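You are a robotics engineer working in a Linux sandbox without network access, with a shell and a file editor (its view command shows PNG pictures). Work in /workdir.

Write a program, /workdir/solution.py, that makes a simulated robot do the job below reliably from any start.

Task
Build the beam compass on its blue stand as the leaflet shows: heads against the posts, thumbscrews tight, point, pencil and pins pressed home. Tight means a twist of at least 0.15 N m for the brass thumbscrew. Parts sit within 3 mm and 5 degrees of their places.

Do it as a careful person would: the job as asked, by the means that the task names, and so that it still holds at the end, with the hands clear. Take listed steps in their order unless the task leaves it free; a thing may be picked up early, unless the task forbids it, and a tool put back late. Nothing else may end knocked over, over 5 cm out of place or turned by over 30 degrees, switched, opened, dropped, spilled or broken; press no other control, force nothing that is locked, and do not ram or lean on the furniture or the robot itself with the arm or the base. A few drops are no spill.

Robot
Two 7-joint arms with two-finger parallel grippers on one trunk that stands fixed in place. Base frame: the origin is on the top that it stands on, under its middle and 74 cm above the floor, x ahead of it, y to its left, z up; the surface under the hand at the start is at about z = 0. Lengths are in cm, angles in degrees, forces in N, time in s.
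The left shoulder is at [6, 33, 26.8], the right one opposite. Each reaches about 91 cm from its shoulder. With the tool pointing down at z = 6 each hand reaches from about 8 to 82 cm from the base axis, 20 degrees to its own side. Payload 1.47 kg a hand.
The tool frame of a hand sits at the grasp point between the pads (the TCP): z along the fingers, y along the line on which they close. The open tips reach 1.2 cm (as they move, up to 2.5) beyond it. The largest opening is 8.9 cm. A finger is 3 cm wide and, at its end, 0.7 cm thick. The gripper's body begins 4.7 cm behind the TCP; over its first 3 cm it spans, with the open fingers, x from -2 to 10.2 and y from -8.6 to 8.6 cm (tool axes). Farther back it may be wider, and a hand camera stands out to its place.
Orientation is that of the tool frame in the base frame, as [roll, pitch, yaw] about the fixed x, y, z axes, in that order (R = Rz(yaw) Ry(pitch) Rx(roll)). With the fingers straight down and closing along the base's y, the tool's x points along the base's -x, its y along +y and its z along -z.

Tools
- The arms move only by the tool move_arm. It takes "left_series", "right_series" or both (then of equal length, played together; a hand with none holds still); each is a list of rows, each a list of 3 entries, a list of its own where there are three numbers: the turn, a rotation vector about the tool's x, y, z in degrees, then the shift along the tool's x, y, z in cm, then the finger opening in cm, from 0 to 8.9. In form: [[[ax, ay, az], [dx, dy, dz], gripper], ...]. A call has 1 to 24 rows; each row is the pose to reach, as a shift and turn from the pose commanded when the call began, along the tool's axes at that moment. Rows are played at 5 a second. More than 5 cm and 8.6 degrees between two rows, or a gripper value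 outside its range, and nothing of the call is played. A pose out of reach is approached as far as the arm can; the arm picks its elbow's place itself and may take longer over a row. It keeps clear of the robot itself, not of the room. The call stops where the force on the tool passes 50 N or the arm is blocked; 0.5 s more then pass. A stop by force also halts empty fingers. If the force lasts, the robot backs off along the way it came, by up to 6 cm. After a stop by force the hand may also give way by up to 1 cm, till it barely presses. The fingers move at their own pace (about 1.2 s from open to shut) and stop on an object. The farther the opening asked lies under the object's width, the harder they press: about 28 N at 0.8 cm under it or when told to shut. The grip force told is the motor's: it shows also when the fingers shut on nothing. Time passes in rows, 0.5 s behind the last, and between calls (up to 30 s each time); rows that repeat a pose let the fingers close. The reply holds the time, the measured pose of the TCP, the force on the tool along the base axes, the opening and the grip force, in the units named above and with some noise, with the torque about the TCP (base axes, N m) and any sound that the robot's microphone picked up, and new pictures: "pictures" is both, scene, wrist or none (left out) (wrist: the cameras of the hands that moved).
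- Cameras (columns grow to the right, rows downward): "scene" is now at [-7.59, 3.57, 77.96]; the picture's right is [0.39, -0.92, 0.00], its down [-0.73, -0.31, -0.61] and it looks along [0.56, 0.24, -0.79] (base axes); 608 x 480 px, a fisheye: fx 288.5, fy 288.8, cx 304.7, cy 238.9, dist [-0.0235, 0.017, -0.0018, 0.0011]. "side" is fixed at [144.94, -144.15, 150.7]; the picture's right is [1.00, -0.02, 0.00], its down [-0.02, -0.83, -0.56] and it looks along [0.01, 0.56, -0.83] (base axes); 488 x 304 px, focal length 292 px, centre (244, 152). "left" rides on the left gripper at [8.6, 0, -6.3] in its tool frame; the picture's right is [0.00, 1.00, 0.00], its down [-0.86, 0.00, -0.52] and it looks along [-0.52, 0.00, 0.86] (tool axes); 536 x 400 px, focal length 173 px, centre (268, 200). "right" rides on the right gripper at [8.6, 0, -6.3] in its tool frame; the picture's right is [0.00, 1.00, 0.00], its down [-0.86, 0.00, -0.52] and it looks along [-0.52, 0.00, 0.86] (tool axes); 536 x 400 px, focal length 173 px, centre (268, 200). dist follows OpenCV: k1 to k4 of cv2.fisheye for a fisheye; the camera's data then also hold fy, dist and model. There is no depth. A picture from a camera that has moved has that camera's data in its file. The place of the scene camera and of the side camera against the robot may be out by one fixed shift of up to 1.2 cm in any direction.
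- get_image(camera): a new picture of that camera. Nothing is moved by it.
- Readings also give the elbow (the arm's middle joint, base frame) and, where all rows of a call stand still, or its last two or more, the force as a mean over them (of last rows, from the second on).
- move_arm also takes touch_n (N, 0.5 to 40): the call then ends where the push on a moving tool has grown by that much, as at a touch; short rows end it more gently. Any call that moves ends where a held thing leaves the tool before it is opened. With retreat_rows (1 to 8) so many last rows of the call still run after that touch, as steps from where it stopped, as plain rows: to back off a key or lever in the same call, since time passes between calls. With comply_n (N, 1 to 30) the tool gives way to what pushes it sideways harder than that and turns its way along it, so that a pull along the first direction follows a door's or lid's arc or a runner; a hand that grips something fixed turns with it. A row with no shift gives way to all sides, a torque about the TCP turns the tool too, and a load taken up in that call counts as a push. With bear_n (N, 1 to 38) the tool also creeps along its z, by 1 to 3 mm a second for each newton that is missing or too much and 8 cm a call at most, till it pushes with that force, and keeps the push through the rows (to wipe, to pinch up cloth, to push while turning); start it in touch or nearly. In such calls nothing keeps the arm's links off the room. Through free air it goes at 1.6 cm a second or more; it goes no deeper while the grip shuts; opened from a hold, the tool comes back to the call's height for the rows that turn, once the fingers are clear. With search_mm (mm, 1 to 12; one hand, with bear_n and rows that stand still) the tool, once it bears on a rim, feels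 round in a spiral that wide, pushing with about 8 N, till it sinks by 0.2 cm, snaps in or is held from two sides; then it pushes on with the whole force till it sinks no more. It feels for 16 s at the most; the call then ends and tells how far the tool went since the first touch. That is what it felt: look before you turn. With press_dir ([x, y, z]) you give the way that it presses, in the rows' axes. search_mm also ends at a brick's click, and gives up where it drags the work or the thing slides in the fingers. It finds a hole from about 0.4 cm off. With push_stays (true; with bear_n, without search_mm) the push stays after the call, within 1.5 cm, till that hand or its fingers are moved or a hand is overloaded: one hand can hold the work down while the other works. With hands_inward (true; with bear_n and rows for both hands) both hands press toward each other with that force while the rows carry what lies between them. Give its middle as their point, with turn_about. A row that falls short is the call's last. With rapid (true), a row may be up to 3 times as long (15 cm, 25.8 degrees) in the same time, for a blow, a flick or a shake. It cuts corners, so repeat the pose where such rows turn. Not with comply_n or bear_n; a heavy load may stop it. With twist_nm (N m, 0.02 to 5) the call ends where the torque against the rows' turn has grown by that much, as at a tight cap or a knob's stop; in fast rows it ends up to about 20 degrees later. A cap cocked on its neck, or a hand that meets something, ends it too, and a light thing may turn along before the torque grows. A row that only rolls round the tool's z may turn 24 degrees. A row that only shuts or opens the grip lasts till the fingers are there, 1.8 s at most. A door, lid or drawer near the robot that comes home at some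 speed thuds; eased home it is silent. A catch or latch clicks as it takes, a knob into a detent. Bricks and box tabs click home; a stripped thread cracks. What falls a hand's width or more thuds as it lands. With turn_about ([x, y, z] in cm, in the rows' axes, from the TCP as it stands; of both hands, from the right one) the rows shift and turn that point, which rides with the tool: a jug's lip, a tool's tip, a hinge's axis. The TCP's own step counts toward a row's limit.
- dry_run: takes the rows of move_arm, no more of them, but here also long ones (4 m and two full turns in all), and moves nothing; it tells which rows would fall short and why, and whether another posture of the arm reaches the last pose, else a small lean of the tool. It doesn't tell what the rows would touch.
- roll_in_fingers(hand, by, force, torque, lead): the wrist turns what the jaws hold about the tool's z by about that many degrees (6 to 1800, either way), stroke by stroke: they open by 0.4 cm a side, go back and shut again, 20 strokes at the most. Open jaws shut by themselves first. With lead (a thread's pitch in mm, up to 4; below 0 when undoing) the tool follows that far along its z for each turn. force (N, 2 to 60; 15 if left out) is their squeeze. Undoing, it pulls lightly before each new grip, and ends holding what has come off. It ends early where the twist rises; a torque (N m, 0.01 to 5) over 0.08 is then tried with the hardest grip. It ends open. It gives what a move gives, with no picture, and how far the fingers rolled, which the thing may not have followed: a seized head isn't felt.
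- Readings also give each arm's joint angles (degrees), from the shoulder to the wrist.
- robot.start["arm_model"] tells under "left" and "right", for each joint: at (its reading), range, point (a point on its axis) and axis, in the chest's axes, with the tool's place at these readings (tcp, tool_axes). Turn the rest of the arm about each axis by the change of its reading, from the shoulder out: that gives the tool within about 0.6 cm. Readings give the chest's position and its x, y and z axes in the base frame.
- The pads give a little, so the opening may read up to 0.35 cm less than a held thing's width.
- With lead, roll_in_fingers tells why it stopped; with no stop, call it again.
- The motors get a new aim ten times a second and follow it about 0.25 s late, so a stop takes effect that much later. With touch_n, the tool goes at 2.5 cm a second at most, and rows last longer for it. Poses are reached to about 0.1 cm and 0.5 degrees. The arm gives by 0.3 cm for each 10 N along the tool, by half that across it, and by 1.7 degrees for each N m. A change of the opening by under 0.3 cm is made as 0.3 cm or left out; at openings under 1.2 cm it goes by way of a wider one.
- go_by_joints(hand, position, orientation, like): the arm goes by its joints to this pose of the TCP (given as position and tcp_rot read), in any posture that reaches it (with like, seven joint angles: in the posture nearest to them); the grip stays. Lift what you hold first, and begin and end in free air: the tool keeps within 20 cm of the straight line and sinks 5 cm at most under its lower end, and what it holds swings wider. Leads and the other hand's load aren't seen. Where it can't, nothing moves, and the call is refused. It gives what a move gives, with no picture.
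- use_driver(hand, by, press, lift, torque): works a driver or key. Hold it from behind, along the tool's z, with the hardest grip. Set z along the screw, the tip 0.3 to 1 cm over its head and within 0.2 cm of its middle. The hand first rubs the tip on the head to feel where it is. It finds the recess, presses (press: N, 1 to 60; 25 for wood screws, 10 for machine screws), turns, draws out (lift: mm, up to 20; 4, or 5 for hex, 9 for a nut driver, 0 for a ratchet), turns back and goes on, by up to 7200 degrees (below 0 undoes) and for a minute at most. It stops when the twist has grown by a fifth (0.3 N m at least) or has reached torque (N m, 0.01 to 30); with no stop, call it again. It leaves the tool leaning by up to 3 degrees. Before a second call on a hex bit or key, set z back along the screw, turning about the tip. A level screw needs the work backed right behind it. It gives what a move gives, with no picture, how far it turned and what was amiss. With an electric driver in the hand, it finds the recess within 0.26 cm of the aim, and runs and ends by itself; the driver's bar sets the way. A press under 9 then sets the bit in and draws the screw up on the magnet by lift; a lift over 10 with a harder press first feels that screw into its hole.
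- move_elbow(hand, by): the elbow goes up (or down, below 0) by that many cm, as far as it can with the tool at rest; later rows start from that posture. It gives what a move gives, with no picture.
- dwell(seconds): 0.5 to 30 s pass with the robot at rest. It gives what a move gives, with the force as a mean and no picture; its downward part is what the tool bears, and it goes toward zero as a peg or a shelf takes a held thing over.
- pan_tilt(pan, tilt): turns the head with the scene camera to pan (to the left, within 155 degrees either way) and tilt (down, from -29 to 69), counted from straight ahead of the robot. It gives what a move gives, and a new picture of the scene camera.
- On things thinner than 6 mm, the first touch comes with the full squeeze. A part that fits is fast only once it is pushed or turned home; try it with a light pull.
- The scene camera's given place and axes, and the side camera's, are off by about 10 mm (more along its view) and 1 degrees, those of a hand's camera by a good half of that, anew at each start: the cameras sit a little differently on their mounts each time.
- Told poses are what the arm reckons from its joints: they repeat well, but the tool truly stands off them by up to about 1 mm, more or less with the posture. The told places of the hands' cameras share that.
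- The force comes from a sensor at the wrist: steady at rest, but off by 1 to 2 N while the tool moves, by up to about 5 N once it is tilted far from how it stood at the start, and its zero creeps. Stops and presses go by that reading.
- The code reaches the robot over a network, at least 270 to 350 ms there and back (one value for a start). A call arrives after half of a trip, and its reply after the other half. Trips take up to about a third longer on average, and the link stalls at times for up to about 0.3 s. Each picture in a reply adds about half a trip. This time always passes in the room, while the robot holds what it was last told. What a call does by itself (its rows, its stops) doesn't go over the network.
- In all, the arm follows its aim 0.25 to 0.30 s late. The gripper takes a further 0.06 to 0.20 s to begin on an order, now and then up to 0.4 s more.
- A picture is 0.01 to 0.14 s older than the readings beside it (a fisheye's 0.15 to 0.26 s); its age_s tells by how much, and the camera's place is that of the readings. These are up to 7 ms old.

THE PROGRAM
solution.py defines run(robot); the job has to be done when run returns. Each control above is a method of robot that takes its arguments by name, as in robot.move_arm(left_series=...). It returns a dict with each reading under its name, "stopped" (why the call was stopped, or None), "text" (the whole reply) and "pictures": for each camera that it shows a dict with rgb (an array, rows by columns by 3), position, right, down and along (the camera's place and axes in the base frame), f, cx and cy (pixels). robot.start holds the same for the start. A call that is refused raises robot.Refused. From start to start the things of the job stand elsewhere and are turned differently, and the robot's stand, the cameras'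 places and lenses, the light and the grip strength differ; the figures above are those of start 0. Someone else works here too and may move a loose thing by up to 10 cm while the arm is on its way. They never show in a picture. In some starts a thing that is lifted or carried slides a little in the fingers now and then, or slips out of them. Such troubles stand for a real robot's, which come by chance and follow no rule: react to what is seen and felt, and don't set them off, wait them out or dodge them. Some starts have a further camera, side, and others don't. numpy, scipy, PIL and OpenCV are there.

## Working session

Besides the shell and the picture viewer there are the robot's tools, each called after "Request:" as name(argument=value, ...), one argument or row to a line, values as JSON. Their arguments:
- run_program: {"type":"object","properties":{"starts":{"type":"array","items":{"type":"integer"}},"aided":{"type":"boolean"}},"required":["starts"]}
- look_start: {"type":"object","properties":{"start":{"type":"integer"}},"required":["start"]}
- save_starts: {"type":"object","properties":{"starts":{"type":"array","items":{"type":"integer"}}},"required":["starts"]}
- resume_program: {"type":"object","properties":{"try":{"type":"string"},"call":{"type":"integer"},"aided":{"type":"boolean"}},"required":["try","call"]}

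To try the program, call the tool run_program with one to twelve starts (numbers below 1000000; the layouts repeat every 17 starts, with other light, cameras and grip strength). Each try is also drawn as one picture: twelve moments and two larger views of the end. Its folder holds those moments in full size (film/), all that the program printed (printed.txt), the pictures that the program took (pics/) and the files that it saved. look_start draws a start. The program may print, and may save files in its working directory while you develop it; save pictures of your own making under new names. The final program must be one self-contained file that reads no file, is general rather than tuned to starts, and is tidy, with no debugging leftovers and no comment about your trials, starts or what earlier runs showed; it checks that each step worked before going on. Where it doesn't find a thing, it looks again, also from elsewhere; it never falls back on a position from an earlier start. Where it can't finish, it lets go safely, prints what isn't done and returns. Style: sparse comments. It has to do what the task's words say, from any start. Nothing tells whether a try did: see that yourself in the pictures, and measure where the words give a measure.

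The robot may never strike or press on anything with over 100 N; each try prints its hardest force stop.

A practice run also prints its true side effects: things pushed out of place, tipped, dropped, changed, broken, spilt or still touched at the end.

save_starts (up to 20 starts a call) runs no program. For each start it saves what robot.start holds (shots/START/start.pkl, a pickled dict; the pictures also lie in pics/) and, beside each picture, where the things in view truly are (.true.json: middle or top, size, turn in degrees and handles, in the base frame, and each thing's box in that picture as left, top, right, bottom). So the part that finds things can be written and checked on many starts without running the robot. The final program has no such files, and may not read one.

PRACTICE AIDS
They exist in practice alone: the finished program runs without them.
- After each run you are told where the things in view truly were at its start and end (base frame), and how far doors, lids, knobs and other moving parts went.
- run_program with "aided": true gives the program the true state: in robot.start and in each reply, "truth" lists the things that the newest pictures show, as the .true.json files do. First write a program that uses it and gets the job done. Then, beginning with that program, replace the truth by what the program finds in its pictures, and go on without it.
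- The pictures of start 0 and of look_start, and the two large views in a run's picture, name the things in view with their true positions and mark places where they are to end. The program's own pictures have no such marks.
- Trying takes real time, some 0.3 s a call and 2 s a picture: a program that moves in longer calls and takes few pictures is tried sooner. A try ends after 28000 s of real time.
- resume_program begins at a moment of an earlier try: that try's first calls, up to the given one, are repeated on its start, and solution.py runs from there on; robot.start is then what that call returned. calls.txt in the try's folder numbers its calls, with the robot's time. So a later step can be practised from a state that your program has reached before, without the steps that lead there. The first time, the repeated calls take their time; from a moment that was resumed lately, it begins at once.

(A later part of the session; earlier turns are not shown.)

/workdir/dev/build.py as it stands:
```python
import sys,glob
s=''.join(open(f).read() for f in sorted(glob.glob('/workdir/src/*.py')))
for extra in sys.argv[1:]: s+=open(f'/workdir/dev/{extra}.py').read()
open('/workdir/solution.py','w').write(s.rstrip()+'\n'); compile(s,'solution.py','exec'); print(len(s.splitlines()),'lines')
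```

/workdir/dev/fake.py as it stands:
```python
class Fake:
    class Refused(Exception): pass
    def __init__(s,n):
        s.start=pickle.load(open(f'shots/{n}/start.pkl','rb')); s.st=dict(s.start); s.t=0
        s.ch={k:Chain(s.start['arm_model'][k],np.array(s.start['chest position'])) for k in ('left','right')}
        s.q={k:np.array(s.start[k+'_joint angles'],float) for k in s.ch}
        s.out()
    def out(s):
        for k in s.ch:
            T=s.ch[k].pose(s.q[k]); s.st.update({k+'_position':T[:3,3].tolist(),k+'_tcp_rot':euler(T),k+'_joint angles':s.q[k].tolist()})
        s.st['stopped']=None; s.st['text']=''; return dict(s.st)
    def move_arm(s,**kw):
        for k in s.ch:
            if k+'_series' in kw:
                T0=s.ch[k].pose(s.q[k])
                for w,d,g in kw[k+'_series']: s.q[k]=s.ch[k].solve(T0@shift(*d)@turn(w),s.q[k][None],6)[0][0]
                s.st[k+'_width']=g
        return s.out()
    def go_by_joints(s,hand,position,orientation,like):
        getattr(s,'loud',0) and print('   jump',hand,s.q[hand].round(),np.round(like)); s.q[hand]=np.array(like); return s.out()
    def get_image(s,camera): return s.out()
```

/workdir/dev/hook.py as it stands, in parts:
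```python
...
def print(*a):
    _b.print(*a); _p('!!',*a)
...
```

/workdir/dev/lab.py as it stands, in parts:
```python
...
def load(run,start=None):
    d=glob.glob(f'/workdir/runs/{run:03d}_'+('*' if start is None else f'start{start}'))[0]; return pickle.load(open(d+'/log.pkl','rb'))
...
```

```bash
cd /workdir && cat src/c_sight.py; cat dev/tt.sh; python3 dev/build.py hook
```

```text
# ---------------------------------------------------------------- shapes

def circle(radius, z, x=0., y=0.):
    angles = np.arange(24) * math.pi / 12
    return np.column_stack([x + radius * np.cos(angles), y + radius * np.sin(angles), np.full(24, z)])


def rod(colour, radius, low, high, foot=None):
    return colour, circle(foot or radius, low), circle(radius, high)


def box(colour, low, high):
    corners = [(low[0], low[1]), (high[0], low[1]), (high[0], high[1]), (low[0], high[1])]
    return colour, *(np.array([(x, y, z) for x, y in corners], float) for z in (low[2], high[2]))


def facing(rim):
    return unit(np.cross(rim[1] - rim[0], rim[2] - rim[1]))


def behind(planes, eye, points, grow):
    slope = (points - eye) @ planes[:, :3].T + 1e-9
    crossing = (planes[:, 3] + grow - planes[:, :3] @ eye) / slope
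    return np.where(slope < 0, crossing, 0).max(1) < np.where(slope > 0, crossing, 1).min(1).clip(None, 1)


class Shape:
    """Convex solids (colour, lower rim, upper rim) and flat marks (colour, rim), with points along their edges."""

    def __init__(self, solids, marks=(), step=.2):
        edges, self.planes = [], []
        for colour, lower, upper in solids:
            middle = (lower + upper).mean(0) / 2
            faces = np.vstack([unit(np.cross(np.roll(lower, -1, 0) - lower, upper - lower)), facing(lower), facing(upper)])
            anchors = np.vstack([lower, lower[0], upper[0]])
            faces *= np.sign(((anchors - middle) * faces).sum(1))[:, None]
            self.planes.append(np.column_stack([faces, (faces * anchors).sum(1)]))
            for k in range(len(lower)):
                before = (k - 1) % len(lower)
                edges += [(lower[before], lower[k], faces[before], faces[-2], middle, colour),
                          (upper[before], upper[k], faces[before], faces[-1], middle, colour),
                          (lower[k], upper[k], faces[before], faces[k], middle, colour)]
        for colour, rim in marks:
            edges += [(rim[k - 1], rim[k], facing(rim), -facing(rim), rim.mean(0), colour) for k in range(len(rim))]
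        counts = np.array([math.ceil(norm(edge[1] - edge[0]) / step) for edge in edges])
        start, end, self.face, self.back, self.middle, self.colour = (np.repeat(column, counts, 0) for column in zip(*edges))
        self.span = (end - start) / np.repeat(counts, counts)[:, None]
        self.points = start + self.span * np.concatenate([np.arange(count) + .5 for count in counts])[:, None]
        fold = (self.face * self.back).sum(1)
        self.sharp, self.weight = np.abs(fold) < .7, np.where(fold < -.99, 3, 1)
        self.hulls = [np.vstack(solid[1:]) for solid in solids]
        self.corners = np.vstack(self.hulls)
        self.centre = (self.corners.min(0) + self.corners.max(0)) / 2
        self.open = ~self.inside(self.points + unit(self.face + self.back) * .03, .005)

    def blocks(self, pose):
        return [block(pose, hull.min(0), hull.max(0), len(hull) > 8) for hull in self.hulls]

    def balls(self):
        balls = []
        for hull in self.hulls:
            half = np.ptp(hull, axis=0) / 2
            axis = np.eye(3)[half.argmax()] * half
            radius = norm(half - axis)
            balls += [(*hull.mean(0) + axis * share, radius) for share in np.linspace(-.8, .8, int(half.max() / radius) + 2)]
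        return np.array(balls)

    def inside(self, points, depth):
        return np.any([(points @ planes[:, :3].T < planes[:, 3] - depth).all(1) for planes in self.planes], 0)

    def outline(self, eye):
        """Indices of the points seen from the eye, and which of them border a solid or a mark."""
        face, back = (((eye - self.points) * normals).sum(1) > 0 for normals in (self.face, self.back))
        seen = np.flatnonzero(self.open & ((face != back) | (face & self.sharp)))
        for planes in self.planes:
            seen = seen[~behind(planes, eye, self.points[seen], -.02)]
        return seen, (face != back)[seen]


def fingers(width):
    half, end = max(width, 0) / 2, tip(np.clip(width, 0, OPEN))
    rims = [box('', (-1.55, half + near, end - back), (1.55, half + far, 0))[1]
            for near, far, back in ((0, .75, 0), (0, 1.9, 3.9), (.6, 3.2, 5), (2.5, 6, 8.5))]
    return Shape([('', a * (1, side, 1), b * (1, side, 1)) for a, b in zip(rims, rims[1:]) for side in (-1, 1)], step=9)


# ---------------------------------------------------------------- pictures

def ramp(values, none, full):
    return np.clip((values - none) / (full - none), 0, 1)


def sample(image, pixels):
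    pixels = pixels.astype(np.float32)
    return cv2.remap(image, pixels[..., 0], pixels[..., 1], cv2.INTER_LINEAR, borderMode=cv2.BORDER_REPLICATE)


# How well a pixel suits a material, from its redness, blueness and lightness against the board's.
COLOURS = {
    'blue': lambda r, b, l: ramp(b - r - np.minimum(l, 0) / 4, .25, .55),
    'wood': lambda r, b, l: ramp(b - r, .45, .1),
    'paper': lambda r, b, l: ramp(b - r, 0, .2),
    'pale': lambda r, b, l: ramp(l, -1.2, .6) * ramp(b - r, .6, .35) * 2.5,
    'red': lambda r, b, l: ramp(r + b / 2, .15, .3),
    'dark': lambda r, b, l: ramp(r + .7 * b - .04 * l, .05, .13) * ramp(r + b / 2, .33, .23) * ramp(r, -.05, .05) * ramp(l, -.1, -.4),
    'brass': lambda r, b, l: ramp(b + r, -.06, -.3),
    'black': lambda r, b, l: ramp(b - r - l / 3, 0, .6) * ramp(b - r, .55, .4) * ramp(l, -.1, -.5),
    'pencil': lambda r, b, l: ramp(r + b, .08, .3) * ramp(b, .1, .35),
    'steel': lambda r, b, l: ramp(b - r, 0, .25) * ramp(b - r, .6, .45),
    'hole': lambda r, b, l: ramp(l, .5, -3) * 4,
}


class Shot:
    """A picture of a hand's camera, with the things that may block its view."""

    def __init__(self, arm, picture, screens=()):
        self.arm, self.hand, self.f = arm, arm.pose, picture['f']
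        self.middle = np.array([picture['cx'], picture['cy']]) - .5
        self.rgb = cv2.GaussianBlur(picture['rgb'].astype(np.float32), (0, 0), .6)
        self.maps, self.screens = {}, []
        for shape, pose in [(fingers(arm.width), self.hand), *screens]:
            for planes, hull in list(zip(shape.planes, shape.hulls))[shape is BOARD:]:
                pixels = self.pixels(place(pose, hull))
                self.screens.append((shape, inverse(pose), planes, pixels.min(0) - 15, pixels.max(0) + 15))
        red, green, blue = cv2.split(cv2.GaussianBlur(np.log(picture['rgb'].astype(np.float32) + 6), (0, 0), .8))
        tint = np.dstack([red - green, blue - green, green])
        board = np.mgrid[30:59:2, -36:37:2, 1:2].reshape(3, -1).T
        board = board[self.sees(board)]
        if len(board) > 40:
            seen = sample(tint, self.pixels(board)[None])[0]
            warm = seen[seen[:, 0] - seen[:, 1] > np.percentile(seen[:, 0] - seen[:, 1], 75) - .15]
            arm.board = np.append(np.median(warm[:, :2], 0), np.percentile(warm[:, 2], 65))
        self.tint = cv2.split(tint - arm.board.astype(np.float32))

    @property
    def camera(self):
        return self.hand @ self.arm.camera

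    def map(self, colour):
        if colour not in self.maps:
            self.maps[colour] = COLOURS[colour](*self.tint).astype(np.float32)
        return self.maps[colour]

    def pixels(self, points):
        local = place(inverse(self.camera), points)
        return local[..., :2] / np.maximum(local[..., 2:], .01) * self.f + self.middle

    def sees(self, points, but=None):
        pixels, eye = self.pixels(points), self.camera[:3, 3]
        seen = ((pixels > 4) & (pixels < (self.rgb.shape[1] - 5, self.middle[1] + .72 * self.f))).all(1)
        least, most = pixels[seen].min(0, initial=1e9), pixels[seen].max(0, initial=-1e9)
        for shape, back, planes, low, high in self.screens:
            if shape is not but and low[0] < most[0] and low[1] < most[1] and high[0] > least[0] and high[1] > least[1]:
                seen[seen] = ~behind(planes, place(back, eye), place(back, points[seen]), .1)
        return seen

    def share(self, shape, pose):
        return self.sees(place(pose, shape.points[::7]), shape).mean()

    def streaks(self, shape, colour, length, breadth, z, count):
        """The clearest patches of this colour and size at height z on the table: (clearness, place, direction)."""
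        cell = .25
        grid = np.stack(np.meshgrid(np.arange(20, 64, cell), np.arange(-62, 62, cell), [z], indexing='ij'), -1)[:, :, 0]
        seen = self.sees(grid[2::4, 2::4].reshape(-1, 3), shape).reshape(len(grid) // 4, -1).repeat(4, 0).repeat(4, 1)
        plan = sample(self.map(colour), np.clip(self.pixels(grid), -1, 1e3))
        disc = cv2.getStructuringElement(cv2.MORPH_ELLIPSE, (int(breadth / cell) * 2 + 1,) * 2)
        plan = ramp(cv2.morphologyEx(plan, cv2.MORPH_TOPHAT, disc), .05, .3 if colour == 'pale' else .7) * seen
        radius = int(length / cell / 2) + 10
        offsets = np.mgrid[-radius:radius + 1, -radius:radius + 1].transpose(1, 2, 0) * cell
        best, heading = np.zeros(plan.shape), np.zeros(plan.shape)
        for yaw in np.linspace(0, 180, int(2 * length + 2), endpoint=False):
            along, across = np.abs(offsets @ turn(Z * yaw)[:2, :2]).transpose(2, 0, 1)
            body = ramp(along, length / 2 + cell, length / 2) * np.exp(-4.5 * (across / breadth) ** 2)
            beyond = np.maximum(along - length / 2, across - breadth / 2)
            rim = ((beyond > .5) & (beyond < 1.5)) * (1 + 2 * (across < breadth / 2))
            response = cv2.filter2D(plan, -1, body / body.sum() - 1.5 * rim / rim.sum())
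            heading[response > best], best = yaw, np.maximum(best, response)
        peaks = (best == cv2.dilate(best, np.ones((13, 13)))) & (best > .1)
        return sorted(zip(best[peaks], grid[peaks], heading[peaks]), key=lambda streak: -streak[0])[:count]

    def edges(self, shape, pose, reach):
        """For each edge point in view: its place, the pixels it moves per cm, the offset, clearness and length of its match."""
        camera = self.camera
        seen, border = shape.outline(place(inverse(pose), camera[:3, 3]))
        free = self.sees(place(pose, shape.points[seen]), shape)
        seen, border = seen[free], border[free]
        if not len(seen):
            return np.zeros((0, 3)), np.zeros((0, 3)), *np.zeros((3, 0))
        points = place(pose, shape.points[seen])
        pixels = self.pixels(points)
        along = self.pixels(points + shape.span[seen] @ pose[:3, :3].T * .01) - pixels
        out = unit(along[:, ::-1] * (1, -1) * 1e3)
        out *= np.sign(((pixels - self.pixels(place(pose, shape.middle[seen]))) * out).sum(1))[:, None]
        offsets = np.arange(-round(4 * reach) - 5, round(4 * reach) + 5.5) / 2
        grid = pixels[:, None] + offsets[:, None] * out[:, None]
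        side = out[:, None, ::-1] * (.7, -.7)
        rgb = (sample(self.rgb, grid + side) + sample(self.rgb, grid - side)) / 2
        slope = norm(rgb[:, 4:-2] - rgb[:, 2:-4])
        contrast = slope / (norm(rgb[:, 6:] + rgb[:, :-6]) / 2 + 30)
        clear = contrast / (contrast + .04) * np.where(border, 1, .4)[:, None]
        for colour in set(shape.colour[seen][border]):
            rows = border & (shape.colour[seen] == colour)
            suits = sample(self.map(colour), grid[rows])
            clear[rows] *= .25 + .75 * ramp(suits[:, :-6] - suits[:, 6:], 0, .4)
        before, peak, after = slope[:, :-2], slope[:, 1:-1], slope[:, 2:]
        where = offsets[4:-4] + (after - before) / np.maximum(2 * peak - before - after, 1e-3) / 4
        clear = clear[:, 1:-1] * (peak >= before) * (peak > after)
        best = np.arange(len(seen)), (clear * np.exp(-.5 * (where / reach) ** 2)).argmax(1)
        depth = (points - camera[:3, 3]) @ camera[:3, 2]
        rate = np.column_stack([out * self.f, -((pixels - self.middle) * out).sum(1)]) / depth[:, None] @ camera[:3, :3].T
        length = norm(along) * np.where(border, 100, 40) * shape.weight[seen]
        return points, rate, np.where(clear[best] > 0, where[best], 0), clear[best], length


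def support(shape, pose, shots):
    """Length of the edges in view that lie on edges of the pictures, and of all in view."""
    offset, clear, length = np.hstack([shot.edges(shape, pose, 1)[2:] for shot in shots])
    return (clear * np.exp(-.5 * (offset / .8) ** 2)) @ length, length.sum()


def match(shape, pose, shots):
    matched, total = support(shape, pose, shots)
    return matched / (total + 10)


def likeliest(shape, poses, shots):
    return sorted(poses, key=lambda pose: np.dot(support(shape, pose, shots), (-1, .25)))


def fit(shape, pose, shots, doubt, reaches=(4, 3, 2, 1.5, 1, 1), axes=np.eye(4), camera=None):
    """Moves the pose onto the pictures' edges. doubt: how far it may be off along and about the axes (cm, degrees).

    With camera (doubts of the same kind) the camera's seat on the hand is corrected as well.
    """
    frame = shift(*place(pose, shape.centre) - axes[:3, 3]) @ axes
    arm, seat, start = shots[0].arm, shots[0].arm.camera, inverse(frame) @ pose
    stiffness = np.diag(1 / np.array([*doubt, *(camera or ())], float) ** 2)
    change = np.zeros(len(stiffness))
    for reach in reaches:
        rows = []
        for shot in shots:
            points, rate, offset, clear, length = shot.edges(shape, pose, reach)
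            frames = [(frame @ shift(*change[:3]), rate)] + [(shot.camera, -rate)] * bool(camera)
            rows.append(np.column_stack([part @ about[:3, :3] for about, push in frames
                                         for part in (push, np.radians(np.cross(points - about[:3, 3], push)))]
                                        + [offset, clear * length]))
        rows = np.vstack(rows)
        slopes, offset, step = rows[:, :-2], rows[:, -2], np.zeros(len(change))
        for _ in range(4):
            weighted = slopes.T * rows[:, -1] / (1 + ((offset - slopes @ step) / (.45 * reach)) ** 2) ** 2 / reach ** 2
            step = np.linalg.solve(weighted @ slopes + stiffness, weighted @ offset - stiffness @ change)
        change += step
        pose = frame @ shift(*change[:3]) @ turn(change[3:6]) @ start
        if camera:
            arm.camera = seat @ shift(*change[6:9]) @ turn(change[9:])
    return pose


#!/bin/bash
# tt.sh run_start 'step regex' [cols]
awk "/^== step/{p=0} /^== step $2/{p=1} p" runs/$1/trace.txt | sed -e "s/'touch_n'/t/; s/'comply_n'/c/; s/'bear_n'/b/; s/array//g; s/  */ /g" | grep -v "^ shot\|grasp {\|confirm\|touch {\|holding\|compass stand" | cut -c1-${3:-150}
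1674 lines
```

Request:
run_program(
  starts=[13,30,37,48,18,17,21,22,23,24,26,27],
  aided=true,
)

```text
start 13: the program ran to its end; ended at 1601 s after 715 calls; force stops 0; side effects: none; picture: runs/054_start13/film.png
truly, at the start (base frame, cm): compass beam middle [53.4, -8.3, 2.4], turned -81.0 degrees; dark sliding head middle [33.8, -29.7, 2.7], turned 3.0 degrees; red sliding head middle [37.6, 16.6, 2.7], turned -125.0 degrees; brass thumbscrew middle [33.5, -45.5, 1.7], turned -99.0 degrees; steel centre point middle [48.5, -28.0, 4.9], turned 90.0 degrees; black stop pin middle [42.2, -36.5, 1.5], turned 105.0 degrees; brass thumbscrew middle [41.7, 25.9, 1.7], turned 61.0 degrees; blue pencil stub middle [48.6, 18.0, 4.9], turned 90.0 degrees; black stop pin middle [45.9, 28.4, 1.5], turned -140.0 degrees; compass stand middle [39.5, -5.0, 4.6], turned 90.0 degrees; compass board middle [44.5, -5.0, 2.2], turned 90.0 degrees; compass leaflet middle [17.1, -2.9, 13.3], turned 89.0 degrees
truly, at the end (base frame, cm): compass beam middle [39.0, -5.0, 7.6], turned -90.0 degrees; dark sliding head middle [40.2, -15.6, 7.7], turned 88.0 degrees; red sliding head middle [40.3, 5.4, 7.7], turned 88.0 degrees; brass thumbscrew middle [39.0, -15.6, 10.6], turned -156.0 degrees; steel centre point middle [41.7, -15.6, 7.3], turned 162.0 degrees; black stop pin middle [38.9, -19.8, 8.8], turned -44.0 degrees; brass thumbscrew middle [39.2, 5.5, 10.6], turned -139.0 degrees; blue pencil stub middle [41.9, 5.4, 7.3], turned 34.0 degrees; black stop pin middle [39.1, 9.8, 8.7], turned 75.0 degrees; compass stand middle [39.5, -5.0, 4.6], turned 90.0 degrees; compass board middle [44.5, -5.0, 2.2], turned 90.0 degrees
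The compass is built.

start 30: the program ran to its end; ended at 1592 s after 707 calls; force stops 0; side effects: none; picture: runs/054_start30/film.png
truly, at the start (base frame, cm): compass beam middle [53.4, -8.3, 2.4], turned -81.0 degrees; dark sliding head middle [33.8, -29.6, 2.7], turned 3.0 degrees; red sliding head middle [37.6, 16.6, 2.7], turned -125.0 degrees; brass thumbscrew middle [33.6, -45.4, 1.7], turned -99.0 degrees; steel centre point middle [48.5, -27.9, 4.9], turned 90.0 degrees; black stop pin middle [42.2, -36.5, 1.5], turned 105.0 degrees; brass thumbscrew middle [41.7, 25.9, 1.7], turned 61.0 degrees; blue pencil stub middle [48.6, 18.0, 4.9], turned 90.0 degrees; black stop pin middle [45.9, 28.4, 1.5], turned -140.0 degrees; compass stand middle [39.5, -5.0, 4.6], turned 90.0 degrees; compass leaflet middle [17.1, -2.9, 13.3], turned 89.0 degrees; compass board middle [44.5, -5.0, 2.2], turned 90.0 degrees
truly, at the end (base frame, cm): compass beam middle [39.2, -5.0, 7.6], turned -90.0 degrees; dark sliding head middle [40.4, -15.5, 7.7], turned 89.0 degrees; red sliding head middle [40.4, 5.4, 7.7], turned 89.0 degrees; brass thumbscrew middle [39.3, -15.5, 10.6], turned -164.0 degrees; steel centre point middle [42.0, -15.6, 7.3], turned 150.0 degrees; black stop pin middle [39.2, -19.8, 8.7], turned -44.0 degrees; brass thumbscrew middle [39.3, 5.5, 10.6], turned -136.0 degrees; blue pencil stub middle [42.0, 5.4, 7.3], turned 40.0 degrees; black stop pin middle [39.3, 9.7, 8.7], turned 75.0 degrees; compass stand middle [39.7, -5.0, 4.6], turned 90.0 degrees; compass board middle [44.5, -5.0, 2.2], turned 90.0 degrees
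The compass is built.

start 37: the program ran to its end; ended at 1613 s after 713 calls; force stops 0; side effects: none; picture: runs/054_start37/film.png
truly, at the start (base frame, cm): compass beam middle [52.3, 2.1, 2.4], turned -105.0 degrees; dark sliding head middle [33.3, -29.4, 2.7], turned -159.0 degrees; red sliding head middle [31.1, 26.9, 2.7], turned -14.0 degrees; brass thumbscrew middle [37.4, -37.7, 1.7], turned -13.0 degrees; steel centre point middle [48.5, -23.0, 4.9], turned 90.0 degrees; black stop pin middle [42.6, -37.2, 1.5], turned 170.0 degrees; brass thumbscrew middle [37.8, 35.2, 1.7], turned 116.0 degrees; blue pencil stub middle [48.6, 23.0, 4.9], turned 90.0 degrees; black stop pin middle [48.5, 34.7, 1.5], turned 127.0 degrees; compass stand middle [39.5, 0.0, 4.6], turned 90.0 degrees; compass leaflet middle [16.4, -1.1, 13.3], turned 91.0 degrees; compass board middle [44.5, 0.0, 2.2], turned 90.0 degrees
truly, at the end (base frame, cm): compass beam middle [38.8, 0.1, 7.6], turned 90.0 degrees; dark sliding head middle [40.1, -10.4, 7.7], turned 89.0 degrees; red sliding head middle [40.1, 10.6, 7.7], turned 89.0 degrees; brass thumbscrew middle [38.9, -10.4, 10.6], turned -162.0 degrees; steel centre point middle [41.6, -10.4, 7.3], turned 148.0 degrees; black stop pin middle [38.9, -14.7, 8.8], turned -108.0 degrees; brass thumbscrew middle [38.9, 10.6, 10.6], turned -46.0 degrees; blue pencil stub middle [41.6, 10.5, 7.3], turned 47.0 degrees; black stop pin middle [38.9, 14.9, 8.7], turned 75.0 degrees
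the beam: the left hand was stopped: stopped in row 4 (left hand): the held thing left the tool; the commanded pose is now the measured one
The compass is built.

start 48: the program ran to its end; ended at 12 s after 1 calls; force stops 0; side effects: none; picture: runs/054_start48/film.png
truly, at the start (base frame, cm): compass beam middle [55.5, 6.4, 1.8], turned 69.0 degrees; dark sliding head middle [30.9, -15.1, 2.7], turned 23.0 degrees; red sliding head middle [29.5, 32.0, 2.7], turned -133.0 degrees; brass thumbscrew middle [38.4, -22.3, 1.7], turned 42.0 degrees; steel centre point middle [48.5, -17.9, 4.9], turned 90.0 degrees; brass thumbscrew middle [39.8, 38.1, 1.7], turned 5.0 degrees; blue pencil stub middle [48.6, 28.0, 4.9], turned 90.0 degrees
truly, at the end (base frame, cm): compass beam middle [55.5, 6.4, 1.8], turned 69.0 degrees; dark sliding head middle [30.9, -15.1, 2.7], turned 23.0 degrees; red sliding head middle [29.5, 32.0, 2.7], turned -133.0 degrees; brass thumbscrew middle [38.4, -22.3, 1.7], turned 42.0 degrees; steel centre point middle [48.5, -17.9, 4.9], turned 90.0 degrees; brass thumbscrew middle [39.8, 38.1, 1.7], turned 5.0 degrees; blue pencil stub middle [48.6, 28.0, 4.9], turned 90.0 degrees; compass stand middle [39.5, 5.0, 4.6], turned 90.0 degrees; compass board middle [44.5, 5.0, 2.2], turned 90.0 degrees
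getting bearings: the right arm finds no free way
getting bearings: the right arm finds no free way
getting bearings: the right arm finds no free way
getting bearings: the right arm finds no free way
getting bearings: the right arm finds no free way
getting bearings: the right arm finds no free way
getting bearings: the right arm finds no free way
Not mounted: the beam, the dark head, the red head, the right thumbscrew, the left thumbscrew, the point, the pencil, the right pin, the left pin

start 18: the program ran to its end; ended at 1460 s after 681 calls; force stops 0; side effects: none; picture: runs/054_start18/film.png
truly, at the start (base frame, cm): compass beam middle [51.8, 9.2, 1.8], turned -91.0 degrees; dark sliding head middle [34.0, -15.3, 2.7], turned -121.0 degrees; red sliding head middle [37.1, 28.4, 2.7], turned 96.0 degrees; brass thumbscrew middle [37.1, -31.1, 1.7], turned 146.0 degrees; steel centre point middle [48.5, -17.9, 4.9], turned 90.0 degrees; black stop pin middle [45.6, -23.3, 1.5], turned -165.0 degrees; brass thumbscrew middle [37.8, 44.0, 1.7], turned 168.0 degrees; blue pencil stub middle [48.6, 28.0, 4.9], turned 90.0 degrees; black stop pin middle [44.2, 43.7, 1.5], turned -150.0 degrees; compass stand middle [39.5, 5.0, 4.6], turned 90.0 degrees
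truly, at the end (base frame, cm): compass beam middle [38.9, 4.9, 7.6], turned 90.0 degrees; dark sliding head middle [40.1, -5.7, 7.7], turned 89.0 degrees; red sliding head middle [40.2, 15.3, 7.7], turned 89.0 degrees; brass thumbscrew middle [38.9, -5.6, 10.6], turned -163.0 degrees; steel centre point middle [41.7, -5.7, 7.3], turned 147.0 degrees; black stop pin middle [38.8, -9.9, 8.7], turned -104.0 degrees; brass thumbscrew middle [39.0, 15.3, 10.6], turned -140.0 degrees; blue pencil stub middle [41.8, 15.3, 7.3], turned 13.0 degrees; black stop pin middle [39.0, 19.7, 8.7], turned 71.0 degrees; compass stand middle [39.4, 4.9, 4.6], turned 90.0 degrees; compass board middle [44.5, 5.0, 2.2], turned 90.0 degrees
the beam: the fingers did not close on it
The compass is built.

start 17: the program ran to its end; ended at 1951 s after 869 calls; force stops 0; side effects: none; picture: runs/054_start17/film.png
truly, at the start (base frame, cm): compass beam middle [53.7, 2.5, 1.8], turned 69.0 degrees; dark sliding head middle [32.8, -14.5, 2.7], turned 43.0 degrees; red sliding head middle [30.1, 21.2, 2.7], turned 16.0 degrees; brass thumbscrew middle [33.1, -23.3, 1.7], turned -160.0 degrees; steel centre point middle [48.5, -17.9, 4.9], turned 90.0 degrees; black stop pin middle [48.1, -29.3, 1.5], turned 120.0 degrees; brass thumbscrew middle [38.5, 36.0, 3.0], turned 90.0 degrees; blue pencil stub middle [48.6, 28.0, 4.9], turned 90.0 degrees; black stop pin middle [43.8, 33.2, 1.5], turned 105.0 degrees; compass stand middle [39.5, 5.0, 4.6], turned 90.0 degrees; compass board middle [44.5, 5.0, 2.2], turned 90.0 degrees
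truly, at the end (base frame, cm): compass beam middle [39.1, 5.0, 7.6], turned -90.0 degrees; dark sliding head middle [40.3, -5.5, 7.7], turned 88.0 degrees; red sliding head middle [40.4, 15.5, 7.7], turned 88.0 degrees; brass thumbscrew middle [39.1, -5.5, 10.6], turned 179.0 degrees; steel centre point middle [41.8, -5.6, 7.3], turned 136.0 degrees; black stop pin middle [39.0, -9.8, 8.7], turned -71.0 degrees; brass thumbscrew middle [39.2, 15.5, 10.6], turned -56.0 degrees; blue pencil stub middle [42.0, 15.4, 7.3], turned 26.0 degrees; black stop pin middle [39.2, 19.8, 8.7], turned 102.0 degrees; compass stand middle [39.6, 5.0, 4.6], turned 90.0 degrees; compass board middle [44.5, 5.0, 2.2], turned 90.0 degrees
the beam: it is not to be seen
The compass is built.

start 21: the program ran to its end; ended at 1462 s after 651 calls; force stops 0; side effects: none; picture: runs/054_start21/film.png
truly, at the start (base frame, cm): compass beam middle [51.9, 0.2, 2.3], turned 82.0 degrees; dark sliding head middle [39.4, -16.2, 2.7], turned -160.0 degrees; red sliding head middle [32.4, 28.2, 2.7], turned -159.0 degrees; brass thumbscrew middle [35.4, -30.5, 1.7], turned -57.0 degrees; steel centre point middle [48.5, -18.0, 4.9], turned 90.0 degrees; black stop pin middle [44.8, -34.5, 1.5], turned -98.0 degrees; brass thumbscrew middle [36.0, 37.3, 1.7], turned -164.0 degrees; blue pencil stub middle [48.6, 28.0, 4.9], turned 90.0 degrees; black stop pin middle [44.4, 42.6, 1.5], turned -120.0 degrees; compass stand middle [39.5, 5.0, 4.6], turned 90.0 degrees; compass board middle [44.5, 5.0, 2.2], turned 90.0 degrees; compass leaflet middle [16.6, 0.3, 13.3], turned 90.0 degrees
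truly, at the end (base frame, cm): compass beam middle [39.1, 5.1, 7.6], turned -90.0 degrees; dark sliding head middle [40.3, -5.5, 7.7], turned 89.0 degrees; red sliding head middle [40.3, 15.5, 7.7], turned 89.0 degrees; brass thumbscrew middle [39.1, -5.5, 10.6], turned -151.0 degrees; steel centre point middle [41.8, -5.5, 7.3], turned 152.0 degrees; black stop pin middle [39.1, -9.7, 8.7], turned -79.0 degrees; brass thumbscrew middle [39.2, 15.6, 10.6], turned -102.0 degrees; blue pencil stub middle [41.9, 15.5, 7.3], turned 35.0 degrees; black stop pin middle [39.1, 19.8, 8.7], turned 104.0 degrees; compass stand middle [39.6, 5.0, 4.6], turned 90.0 degrees; compass board middle [44.5, 5.0, 2.2], turned 90.0 degrees
The compass is built.

start 22: the program ran to its end; ended at 1517 s after 692 calls; force stops 0; side effects: none; picture: runs/054_start22/film.png
truly, at the start (base frame, cm): compass beam middle [54.0, 5.0, 2.7], turned 90.0 degrees; dark sliding head middle [32.1, -17.0, 2.7], turned 9.0 degrees; red sliding head middle [36.1, 25.8, 2.7], turned 19.0 degrees; brass thumbscrew middle [37.9, -22.7, 1.7], turned -36.0 degrees; steel centre point middle [48.5, -18.0, 4.9], turned 90.0 degrees; black stop pin middle [42.9, -27.1, 1.5], turned 123.0 degrees; brass thumbscrew middle [38.5, 36.0, 3.0], turned 90.0 degrees; blue pencil stub middle [48.6, 28.0, 4.9], turned 90.0 degrees; black stop pin middle [44.9, 39.9, 1.5], turned -111.0 degrees; compass stand middle [39.5, 5.0, 4.6], turned 90.0 degrees; compass leaflet middle [16.7, 0.4, 13.3], turned 89.0 degrees; compass board middle [44.5, 5.0, 2.2], turned 90.0 degrees
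truly, at the end (base frame, cm): compass beam middle [39.1, 4.9, 7.6], turned -90.0 degrees; dark sliding head middle [40.3, -5.6, 7.7], turned 89.0 degrees; red sliding head middle [40.3, 15.4, 7.7], turned 89.0 degrees; brass thumbscrew middle [39.1, -5.5, 10.6], turned -158.0 degrees; steel centre point middle [41.8, -5.6, 7.3], turned 149.0 degrees; black stop pin middle [39.1, -9.9, 8.7], turned -76.0 degrees; brass thumbscrew middle [39.2, 15.4, 10.6], turned -56.0 degrees; blue pencil stub middle [41.9, 15.4, 7.3], turned 32.0 degrees; black stop pin middle [39.2, 19.7, 8.8], turned 108.0 degrees; compass stand middle [39.6, 4.9, 4.6], turned 90.0 degrees; compass board middle [44.5, 5.0, 2.2], turned 90.0 degrees
The compass is built.

start 23: the program ran to its end; ended at 1441 s after 656 calls; force stops 0; side effects: none; picture: runs/054_start23/film.png
truly, at the start (base frame, cm): compass beam middle [54.2, -2.0, 2.7], turned -82.0 degrees; dark sliding head middle [33.8, -24.9, 2.7], turned -59.0 degrees; red sliding head middle [39.5, 20.3, 2.7], turned -163.0 degrees; brass thumbscrew middle [37.8, -33.1, 1.7], turned 176.0 degrees; steel centre point middle [48.5, -22.9, 4.9], turned 90.0 degrees; brass thumbscrew middle [37.4, 37.4, 1.7], turned 175.0 degrees; blue pencil stub middle [48.6, 23.0, 4.9], turned 90.0 degrees; black stop pin middle [47.4, 37.5, 1.5], turned 129.0 degrees; compass leaflet middle [16.5, 2.8, 13.3], turned 91.0 degrees; compass stand middle [39.5, 0.0, 4.6], turned 90.0 degrees; compass board middle [44.5, 0.0, 2.2], turned 90.0 degrees
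truly, at the end (base frame, cm): compass beam middle [39.0, -0.1, 7.6], turned -90.0 degrees; dark sliding head middle [40.3, -10.6, 7.7], turned 89.0 degrees; red sliding head middle [40.3, 10.4, 7.7], turned 89.0 degrees; brass thumbscrew middle [39.2, -10.6, 10.6], turned -161.0 degrees; steel centre point middle [41.9, -10.6, 7.3], turned 163.0 degrees; black stop pin middle [39.1, -14.9, 8.7], turned -76.0 degrees; brass thumbscrew middle [39.1, 10.4, 10.6], turned -128.0 degrees; blue pencil stub middle [41.8, 10.4, 7.3], turned 22.0 degrees; black stop pin middle [39.1, 14.7, 8.7], turned 76.0 degrees
The compass is built.

start 24: the program ran to its end; ended at 1798 s after 774 calls; force stops 0; side effects: none; picture: runs/054_start24/film.png
truly, at the start (base frame, cm): compass beam middle [51.7, 0.4, 2.4], turned 69.0 degrees; dark sliding head middle [28.7, -25.3, 2.7], turned 112.0 degrees; red sliding head middle [37.5, 20.1, 2.7], turned -81.0 degrees; brass thumbscrew middle [39.3, -38.0, 1.7], turned -145.0 degrees; steel centre point middle [48.5, -23.0, 4.9], turned 90.0 degrees; black stop pin middle [41.8, -29.2, 1.5], turned 123.0 degrees; brass thumbscrew middle [37.2, 28.5, 1.7], turned 130.0 degrees; blue pencil stub middle [48.6, 23.0, 4.9], turned 90.0 degrees; black stop pin middle [47.2, 29.7, 1.5], turned -94.0 degrees; compass stand middle [39.5, 0.0, 4.6], turned 90.0 degrees; compass board middle [44.5, 0.0, 2.2], turned 90.0 degrees; compass leaflet middle [16.2, 1.0, 13.3], turned 88.0 degrees
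truly, at the end (base frame, cm): compass beam middle [39.1, -0.1, 7.6], turned -90.0 degrees; dark sliding head middle [40.4, -10.6, 7.7], turned 89.0 degrees; red sliding head middle [40.4, 10.4, 7.7], turned 89.0 degrees; brass thumbscrew middle [39.2, -10.6, 10.6], turned -165.0 degrees; steel centre point middle [41.9, -10.6, 7.3], turned 156.0 degrees; black stop pin middle [39.1, -14.9, 8.8], turned -103.0 degrees; brass thumbscrew middle [39.3, 10.4, 10.6], turned 88.0 degrees; blue pencil stub middle [42.0, 10.3, 7.3], turned 41.0 degrees; black stop pin middle [39.2, 14.7, 8.7], turned 44.0 degrees
the red head: the left hand was stopped: stopped in row 4 (left hand): the held thing left the tool; the commanded pose is now the measured one
the left thumbscrew: the left arm was stopped: stopped (left hand): the held thing left the tool; the commanded pose is now the measured one
The compass is built.

start 26: the program ran to its end; ended at 1527 s after 680 calls; force stops 0; side effects: none; picture: runs/054_start26/film.png
truly, at the start (base frame, cm): compass beam middle [53.4, 1.4, 2.5], turned 101.0 degrees; dark sliding head middle [40.1, -20.0, 2.7], turned -66.0 degrees; red sliding head middle [45.0, 24.5, 2.7], turned 180.0 degrees; brass thumbscrew middle [38.4, -30.2, 1.7], turned -3.0 degrees; steel centre point middle [48.5, -17.9, 4.9], turned 90.0 degrees; black stop pin middle [47.1, -34.2, 1.5], turned -103.0 degrees; brass thumbscrew middle [44.9, 35.0, 1.7], turned 60.0 degrees; blue pencil stub middle [48.6, 28.0, 4.9], turned 90.0 degrees; compass stand middle [39.5, 5.0, 4.6], turned 90.0 degrees
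truly, at the end (base frame, cm): compass beam middle [39.1, 4.9, 7.6], turned 90.0 degrees; dark sliding head middle [40.4, -5.6, 7.7], turned 89.0 degrees; red sliding head middle [40.3, 15.4, 7.7], turned 89.0 degrees; brass thumbscrew middle [39.2, -5.6, 10.6], turned -179.0 degrees; steel centre point middle [41.9, -5.6, 7.3], turned 166.0 degrees; black stop pin middle [39.1, -9.9, 8.7], turned -78.0 degrees; brass thumbscrew middle [39.1, 15.4, 10.6], turned -140.0 degrees; blue pencil stub middle [41.8, 15.4, 7.3], turned 24.0 degrees; black stop pin middle [39.1, 19.7, 8.7], turned 78.0 degrees; compass stand middle [39.6, 4.9, 4.6], turned 90.0 degrees; compass board middle [44.5, 5.0, 2.2], turned 90.0 degrees
The compass is built.

start 27: the program ran to its end; ended at 1398 s after 634 calls; force stops 0; side effects: none; picture: runs/054_start27/film.png
truly, at the start (base frame, cm): compass beam middle [54.0, 5.0, 2.7], turned 90.0 degrees; dark sliding head middle [37.8, -18.7, 2.7], turned -174.0 degrees; red sliding head middle [38.5, 26.7, 2.7], turned 58.0 degrees; brass thumbscrew middle [34.7, -35.2, 1.7], turned -126.0 degrees; steel centre point middle [48.5, -17.9, 4.9], turned 90.0 degrees; brass thumbscrew middle [44.5, 45.9, 1.7], turned 136.0 degrees; blue pencil stub middle [48.6, 28.0, 4.9], turned 90.0 degrees; black stop pin middle [47.7, 40.7, 1.5], turned 165.0 degrees
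truly, at the end (base frame, cm): compass beam middle [39.1, 4.9, 7.6], turned -90.0 degrees; dark sliding head middle [40.3, -5.6, 7.7], turned 89.0 degrees; red sliding head middle [40.4, 15.4, 7.7], turned 89.0 degrees; brass thumbscrew middle [39.2, -5.6, 10.6], turned 172.0 degrees; steel centre point middle [41.9, -5.6, 7.3], turned 152.0 degrees; black stop pin middle [39.1, -9.9, 8.7], turned -76.0 degrees; brass thumbscrew middle [39.3, 15.4, 10.6], turned -141.0 degrees; blue pencil stub middle [42.0, 15.3, 7.3], turned 27.0 degrees; black stop pin middle [39.2, 19.7, 8.7], turned 102.0 degrees; compass stand middle [39.6, 4.9, 4.6], turned 90.0 degrees; compass board middle [44.5, 5.0, 2.2], turned 90.0 degrees
The compass is built.
```

```bash
cd /workdir && cat runs/054_start48/trace.txt | head -30; cat runs/054_start48/calls.txt; ls runs/054_start48
```

```text
== step get_bearings left t=0 cpu 1 real 0
!! getting bearings: the right arm finds no free way
!! getting bearings: the right arm finds no free way
!! getting bearings: the right arm finds no free way
!! getting bearings: the right arm finds no free way
!! getting bearings: the right arm finds no free way
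!! getting bearings: the right arm finds no free way
!! getting bearings: the right arm finds no free way
!! Not mounted: the beam, the dark head, the red head, the right thumbscrew, the left thumbscrew, the point, the pencil, the right pin, the left pin
1 11.5 s go_by_joints
calls.txt
film
film.png
moves.pkl
pics
printed.txt
solution.py
trace.txt
```

View /workdir/runs/054_start48/film.png

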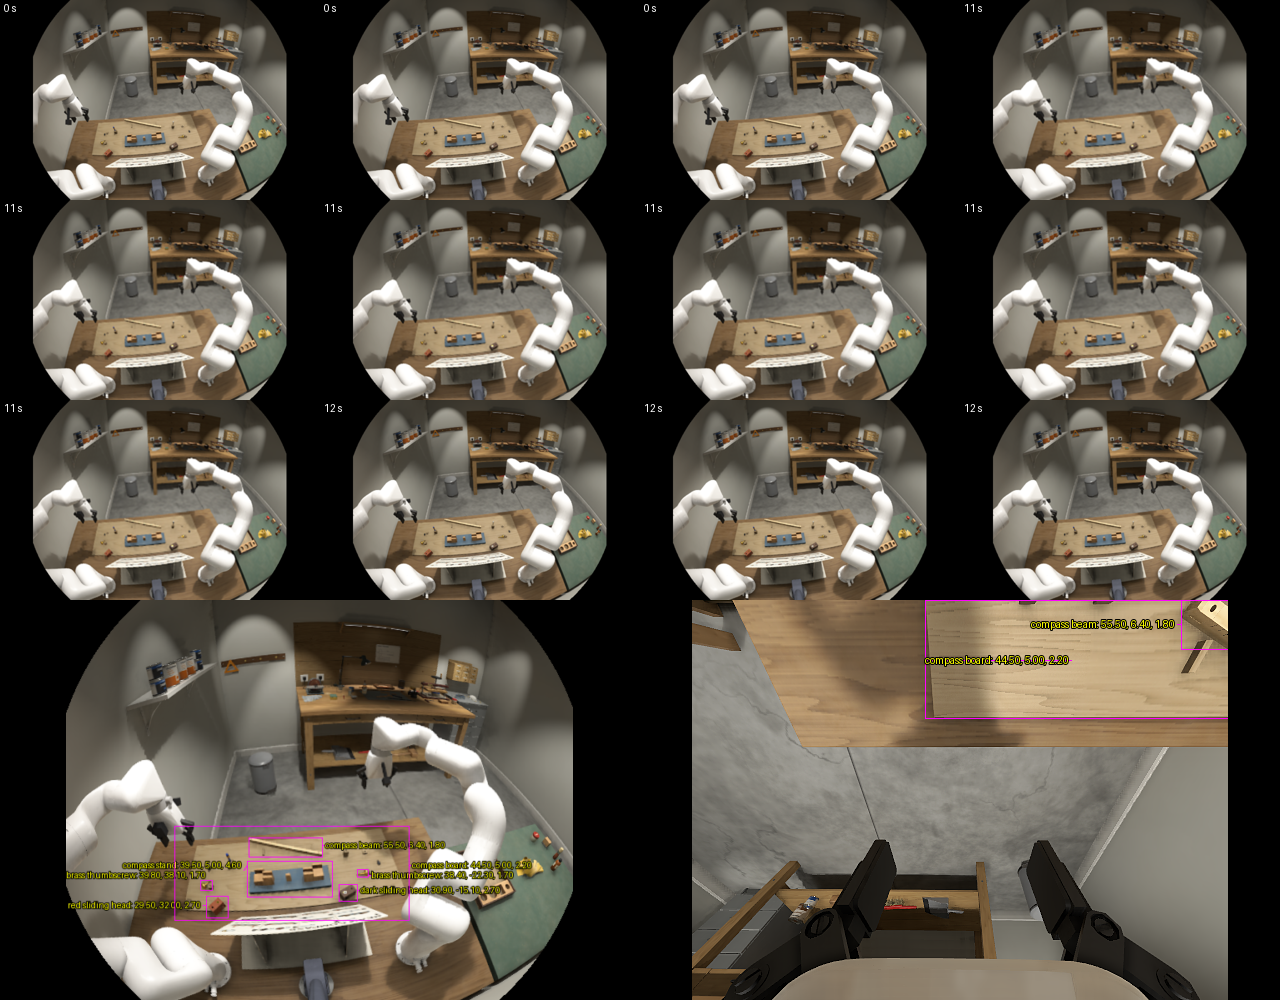

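Request:
save_starts(
  starts=[48],
)

```text
shots/48: start.pkl, pics/000_scene.true.json, pics/000_right.true.json, pics/000_left.true.json, pics/000_side.true.json
```

```bash
cd /workdir && cat dev/lab.py | head -60; python3 - <<'E'
import pickle
for n in list(range(17))+[48]:
    s=pickle.load(open(f'shots/{n}/start.pkl','rb'))
    print(n,[s[k] for k in ('left_position','left_joint angles','right_position','right_joint angles')])
print(s['arm_model']['right']['range'], s['right_tcp_rot'],s['left_tcp_rot'])
E
```

```text
import pickle,sys,glob,time,types
for f in sorted(glob.glob('/workdir/src/*.py')): exec(compile(open(f).read(),f,'exec'))
np.set_printoptions(suppress=True, precision=2, linewidth=200)
class FArm:
    def __init__(s,side): s.side=side; s.camera=CAMERA; s.board=np.array([.15,-.27,5.]); s.sign=1 if side=='left' else -1
def load(run,start=None):
    d=glob.glob(f'/workdir/runs/{run:03d}_'+('*' if start is None else f'start{start}'))[0]; return pickle.load(open(d+'/log.pkl','rb'))
def mkshot(arms,e,screens=()):
    a=arms[e['side']]; a.pose=e['pose']; a.width=e['width']; return Shot(a,e['pic'],screens)
def draw(shot,items,scale=3,crop=None,size=None,gain=1.,text=''):
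    im=(255*(shot.rgb[...,::-1]/255.)**(1/gain)).astype('u1')
    if size:
        c=shot.pixels(place(items[0][1],items[0][0].centre)) if crop is None else np.array(crop); x0=int(np.clip(c[0]-size[0]/2,0,536-size[0])); y0=int(np.clip(c[1]-size[1]/2,0,400-size[1])); im=im[y0:y0+size[1],x0:x0+size[0]]
    else: x0=y0=0
    im=cv2.resize(im,None,fx=scale,fy=scale,interpolation=cv2.INTER_CUBIC)
    for shape,pose in items:
        P,rate,off,clear,ln=shot.edges(shape,pose,1)
        for uv,o,c in zip(shot.pixels(P),off,clear):
            q=((uv-(x0,y0)+.5)*scale-.5).round().astype(int); g=c*np.exp(-.5*(o/.8)**2)
            if 0<=q[0]<im.shape[1] and 0<=q[1]<im.shape[0]: im[q[1]:q[1]+(1 if scale<3 else 2),q[0]:q[0]+(1 if scale<3 else 2)]=(0,255,0) if g>.35 else (0,255,255) if g>.12 else (255,0,255)
    if text: cv2.putText(im,text,(3,14),0,.45,(255,255,255),1)
    return im
def tile(ims,cols,out='/workdir/d/o.png'):
    h=max(i.shape[0] for i in ims); w=max(i.shape[1] for i in ims); rows=(len(ims)+cols-1)//cols
    o=np.zeros((h*rows,w*cols,3),np.uint8)
    for k,i in enumerate(ims): o[k//cols*h:k//cols*h+i.shape[0],k%cols*w:k%cols*w+i.shape[1]]=i
    cv2.imwrite(out,o)
def v6(T):
    w,d=step_to(np.eye(4),T); return np.r_[d,w]

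def shots_of(run,start):
    d=glob.glob(f'/workdir/runs/{run:03d}_*start{start}')[0]; out=[]
    with open(d+'/shots.pkl','rb') as f:
        while True:
            try: out.append(pickle.load(f))
            except EOFError: return out
def world_of(e):
    w=World(); s=e['world']; w.stand,w.board,w.leaflet=s['stand'],s['board'],s['leaflet']
    for p,(a,b,c) in zip(w.parts,s['parts']): p.pose,p.grip,p.mounted=a,b,c
    return w
_ARMS={}
def reshot(e,w=None):
    w=w or world_of(e); a=_ARMS.setdefault(e['side'],FArm(e['side'])); a.pose,a.width,a.camera=e['pose'],e['width'],e['camera']
    pic=dict(e['pic']); pic['rgb']=cv2.imdecode(np.frombuffer(pic['rgb'],np.uint8),1)
    held=[(p.shape,e['pose']@inverse(p.grip)) for p in w.parts if p.grip is not None and p.side==e['side']]
    s=Shot(a,pic,w.things()+held); s.truth=e['truth']; return s
exec(open('/workdir/dev/fake.py').read())
def setup(n,e):
    f=Fake(n); job=Job(f); w=world_of(e); job.world=w; job.beam=w.parts[0]
    for h in job.hands.values():
        h.world=w; q=h.chain.postures(h.home,h.joints); f.q[h.side]=q[np.abs(q-(80,-30,-55,125,-30,70,50)).sum(1).argmin()]
    f.q[e['side']]=e['joints'].copy(); r=f.out()
    for h in job.hands.values(): h.read(r)
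    return f,job,job.hands[e['side']]
def path_stats(h,q0,q1):
    tr=q0+np.linspace(0,1,41)[:,None]*(q1-q0); P=h.chain.pose(tr)[:,:3,3]; d=P[-1]-P[0]; t=np.clip((P-P[0])@d/(d@d+1e-9),0,1)
    dev=norm(P-P[0]-t[:,None]*d).max(); sink=min(P[0,2],P[-1,2])-P[:,2].min(); B=h.chain.body(tr); bl=h.obstacles()
    room=np.array([clearance(B[:,[k]],bl).min() for k in range(B.shape[1])])
    return 'dev %.1f sink %.1f hand %.1f room'%(dev,sink,clearance(carry(h.chain.pose(tr),hand_balls(h.opening)),bl).min())+str(room.round(1))
0 [[49.53, 44.55, 29.17], [63.0, 55.7, -111.9, 108.1, 50.4, 96.7, 125.6], [43.43, -32.99, 29.28], [56.8, -31.4, -45.4, 125.5, -22.3, 78.5, -159.4]]
1 [[39.28, 36.18, 29.67], [67.0, -52.7, -48.6, 129.3, -36.6, 91.4, -148.4], [43.37, -33.03, 29.61], [77.1, -46.4, -55.1, 123.3, -36.4, 88.1, -146.1]]
2 [[44.55, 48.68, 30.44], [-11.9, -12.5, -9.3, 117.4, -2.0, 74.9, 159.6], [39.04, 2.75, 36.72], [42.9, 2.3, 4.5, 91.4, -0.2, 86.3, -132.6]]
3 [[38.02, 26.32, 28.71], [63.6, -40.8, -38.9, 133.5, -24.5, 81.2, -143.9], [50.32, -9.68, 26.1], [6.0, 5.2, 22.7, 105.7, -2.1, 69.5, -150.6]]
4 [[39.89, 31.74, 26.92], [45.4, -34.0, -35.0, 134.9, -19.4, 74.9, -159.5], [45.99, -5.16, 26.37], [27.5, 2.2, 7.5, 108.5, -0.3, 69.3, -144.9]]
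5 [[39.43, 30.07, 33.09], [66.5, -42.9, -41.9, 124.7, -27.1, 89.9, -146.7], [46.24, 0.31, 36.18], [30.9, 9.7, 9.9, 83.2, -1.7, 87.2, -139.2]]
6 [[34.43, 30.92, 36.8], [54.8, -46.0, -30.0, 125.0, -21.3, 96.5, -149.6], [66.52, -33.02, 21.61], [-37.8, 38.4, 54.5, 81.0, -31.4, 76.5, -162.0]]
7 [[39.0, 24.83, 34.2], [82.6, -45.6, -44.7, 121.6, -30.4, 93.8, -134.3], [38.09, -9.06, 28.65], [48.9, -15.3, -10.8, 122.9, -3.0, 72.2, -140.7]]
8 [[35.6, 29.58, 33.58], [56.6, -45.1, -32.5, 129.4, -22.3, 90.8, -148.0], [45.95, -5.71, 34.81], [30.7, 1.2, 3.8, 95.9, -0.1, 83.0, -145.6]]
9 [[48.63, 34.34, 26.28], [73.5, -26.5, -64.8, 120.2, -24.9, 73.3, -161.2], [43.37, -33.01, 26.29], [80.8, -52.0, -58.7, 127.5, -42.4, 87.1, -141.9]]
10 [[34.49, 34.86, 34.94], [72.4, -61.5, -39.3, 126.2, -35.1, 105.5, -139.5], [66.54, -32.98, 21.54], [-40.0, 40.8, 59.0, 80.7, -35.0, 77.9, -160.3]]
11 [[43.62, 30.84, 28.94], [83.6, -49.4, -56.7, 123.6, -39.4, 89.2, -140.5], [44.55, -12.56, 28.58], [44.7, -8.4, -15.6, 116.2, -2.4, 72.0, -150.0]]
12 [[38.35, 25.93, 34.62], [85.6, -50.5, -44.8, 121.5, -33.3, 97.8, -131.7], [37.9, -9.86, 30.28], [46.3, -16.7, -9.0, 121.5, -2.7, 75.0, -141.6]]
13 [[41.93, 19.54, 29.05], [72.2, -26.6, -42.9, 124.7, -18.2, 76.2, -143.0], [43.26, -16.54, 28.62], [82.7, -23.1, -50.3, 121.0, -18.3, 75.0, -140.2]]
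14 [[39.85, 35.46, 30.25], [34.4, -32.6, -30.0, 130.0, -15.8, 79.3, -168.6], [43.34, -32.98, 30.24], [83.7, -52.9, -55.7, 121.6, -41.3, 93.9, -141.1]]
15 [[33.57, 31.88, 36.22], [57.5, -50.1, -31.4, 126.7, -23.9, 98.3, -147.3], [66.54, -33.02, 21.66], [-36.2, 37.0, 51.5, 81.1, -29.1, 75.7, -163.2]]
16 [[38.92, 25.06, 31.57], [81.1, -46.8, -45.8, 126.4, -31.7, 90.2, -134.1], [37.85, -10.02, 33.9], [47.7, -17.0, -10.0, 115.8, -2.9, 80.9, -141.4]]
48 [[35.72, 39.69, 34.25], [55.4, -52.9, -40.3, 126.0, -31.4, 98.0, -156.5], [66.56, -33.01, 21.64], [-43.9, 46.4, 68.3, 79.9, -42.9, 81.7, -156.3]]
[[-175.0, 175.0], [-116.0, 118.0], [-175.0, 175.0], [-3.0, 181.0], [-175.0, 175.0], [-95.0, 178.0], [-175.0, 175.0]] [180.0, 0.1, 180.0] [180.0, 0.0, -180.0]
```

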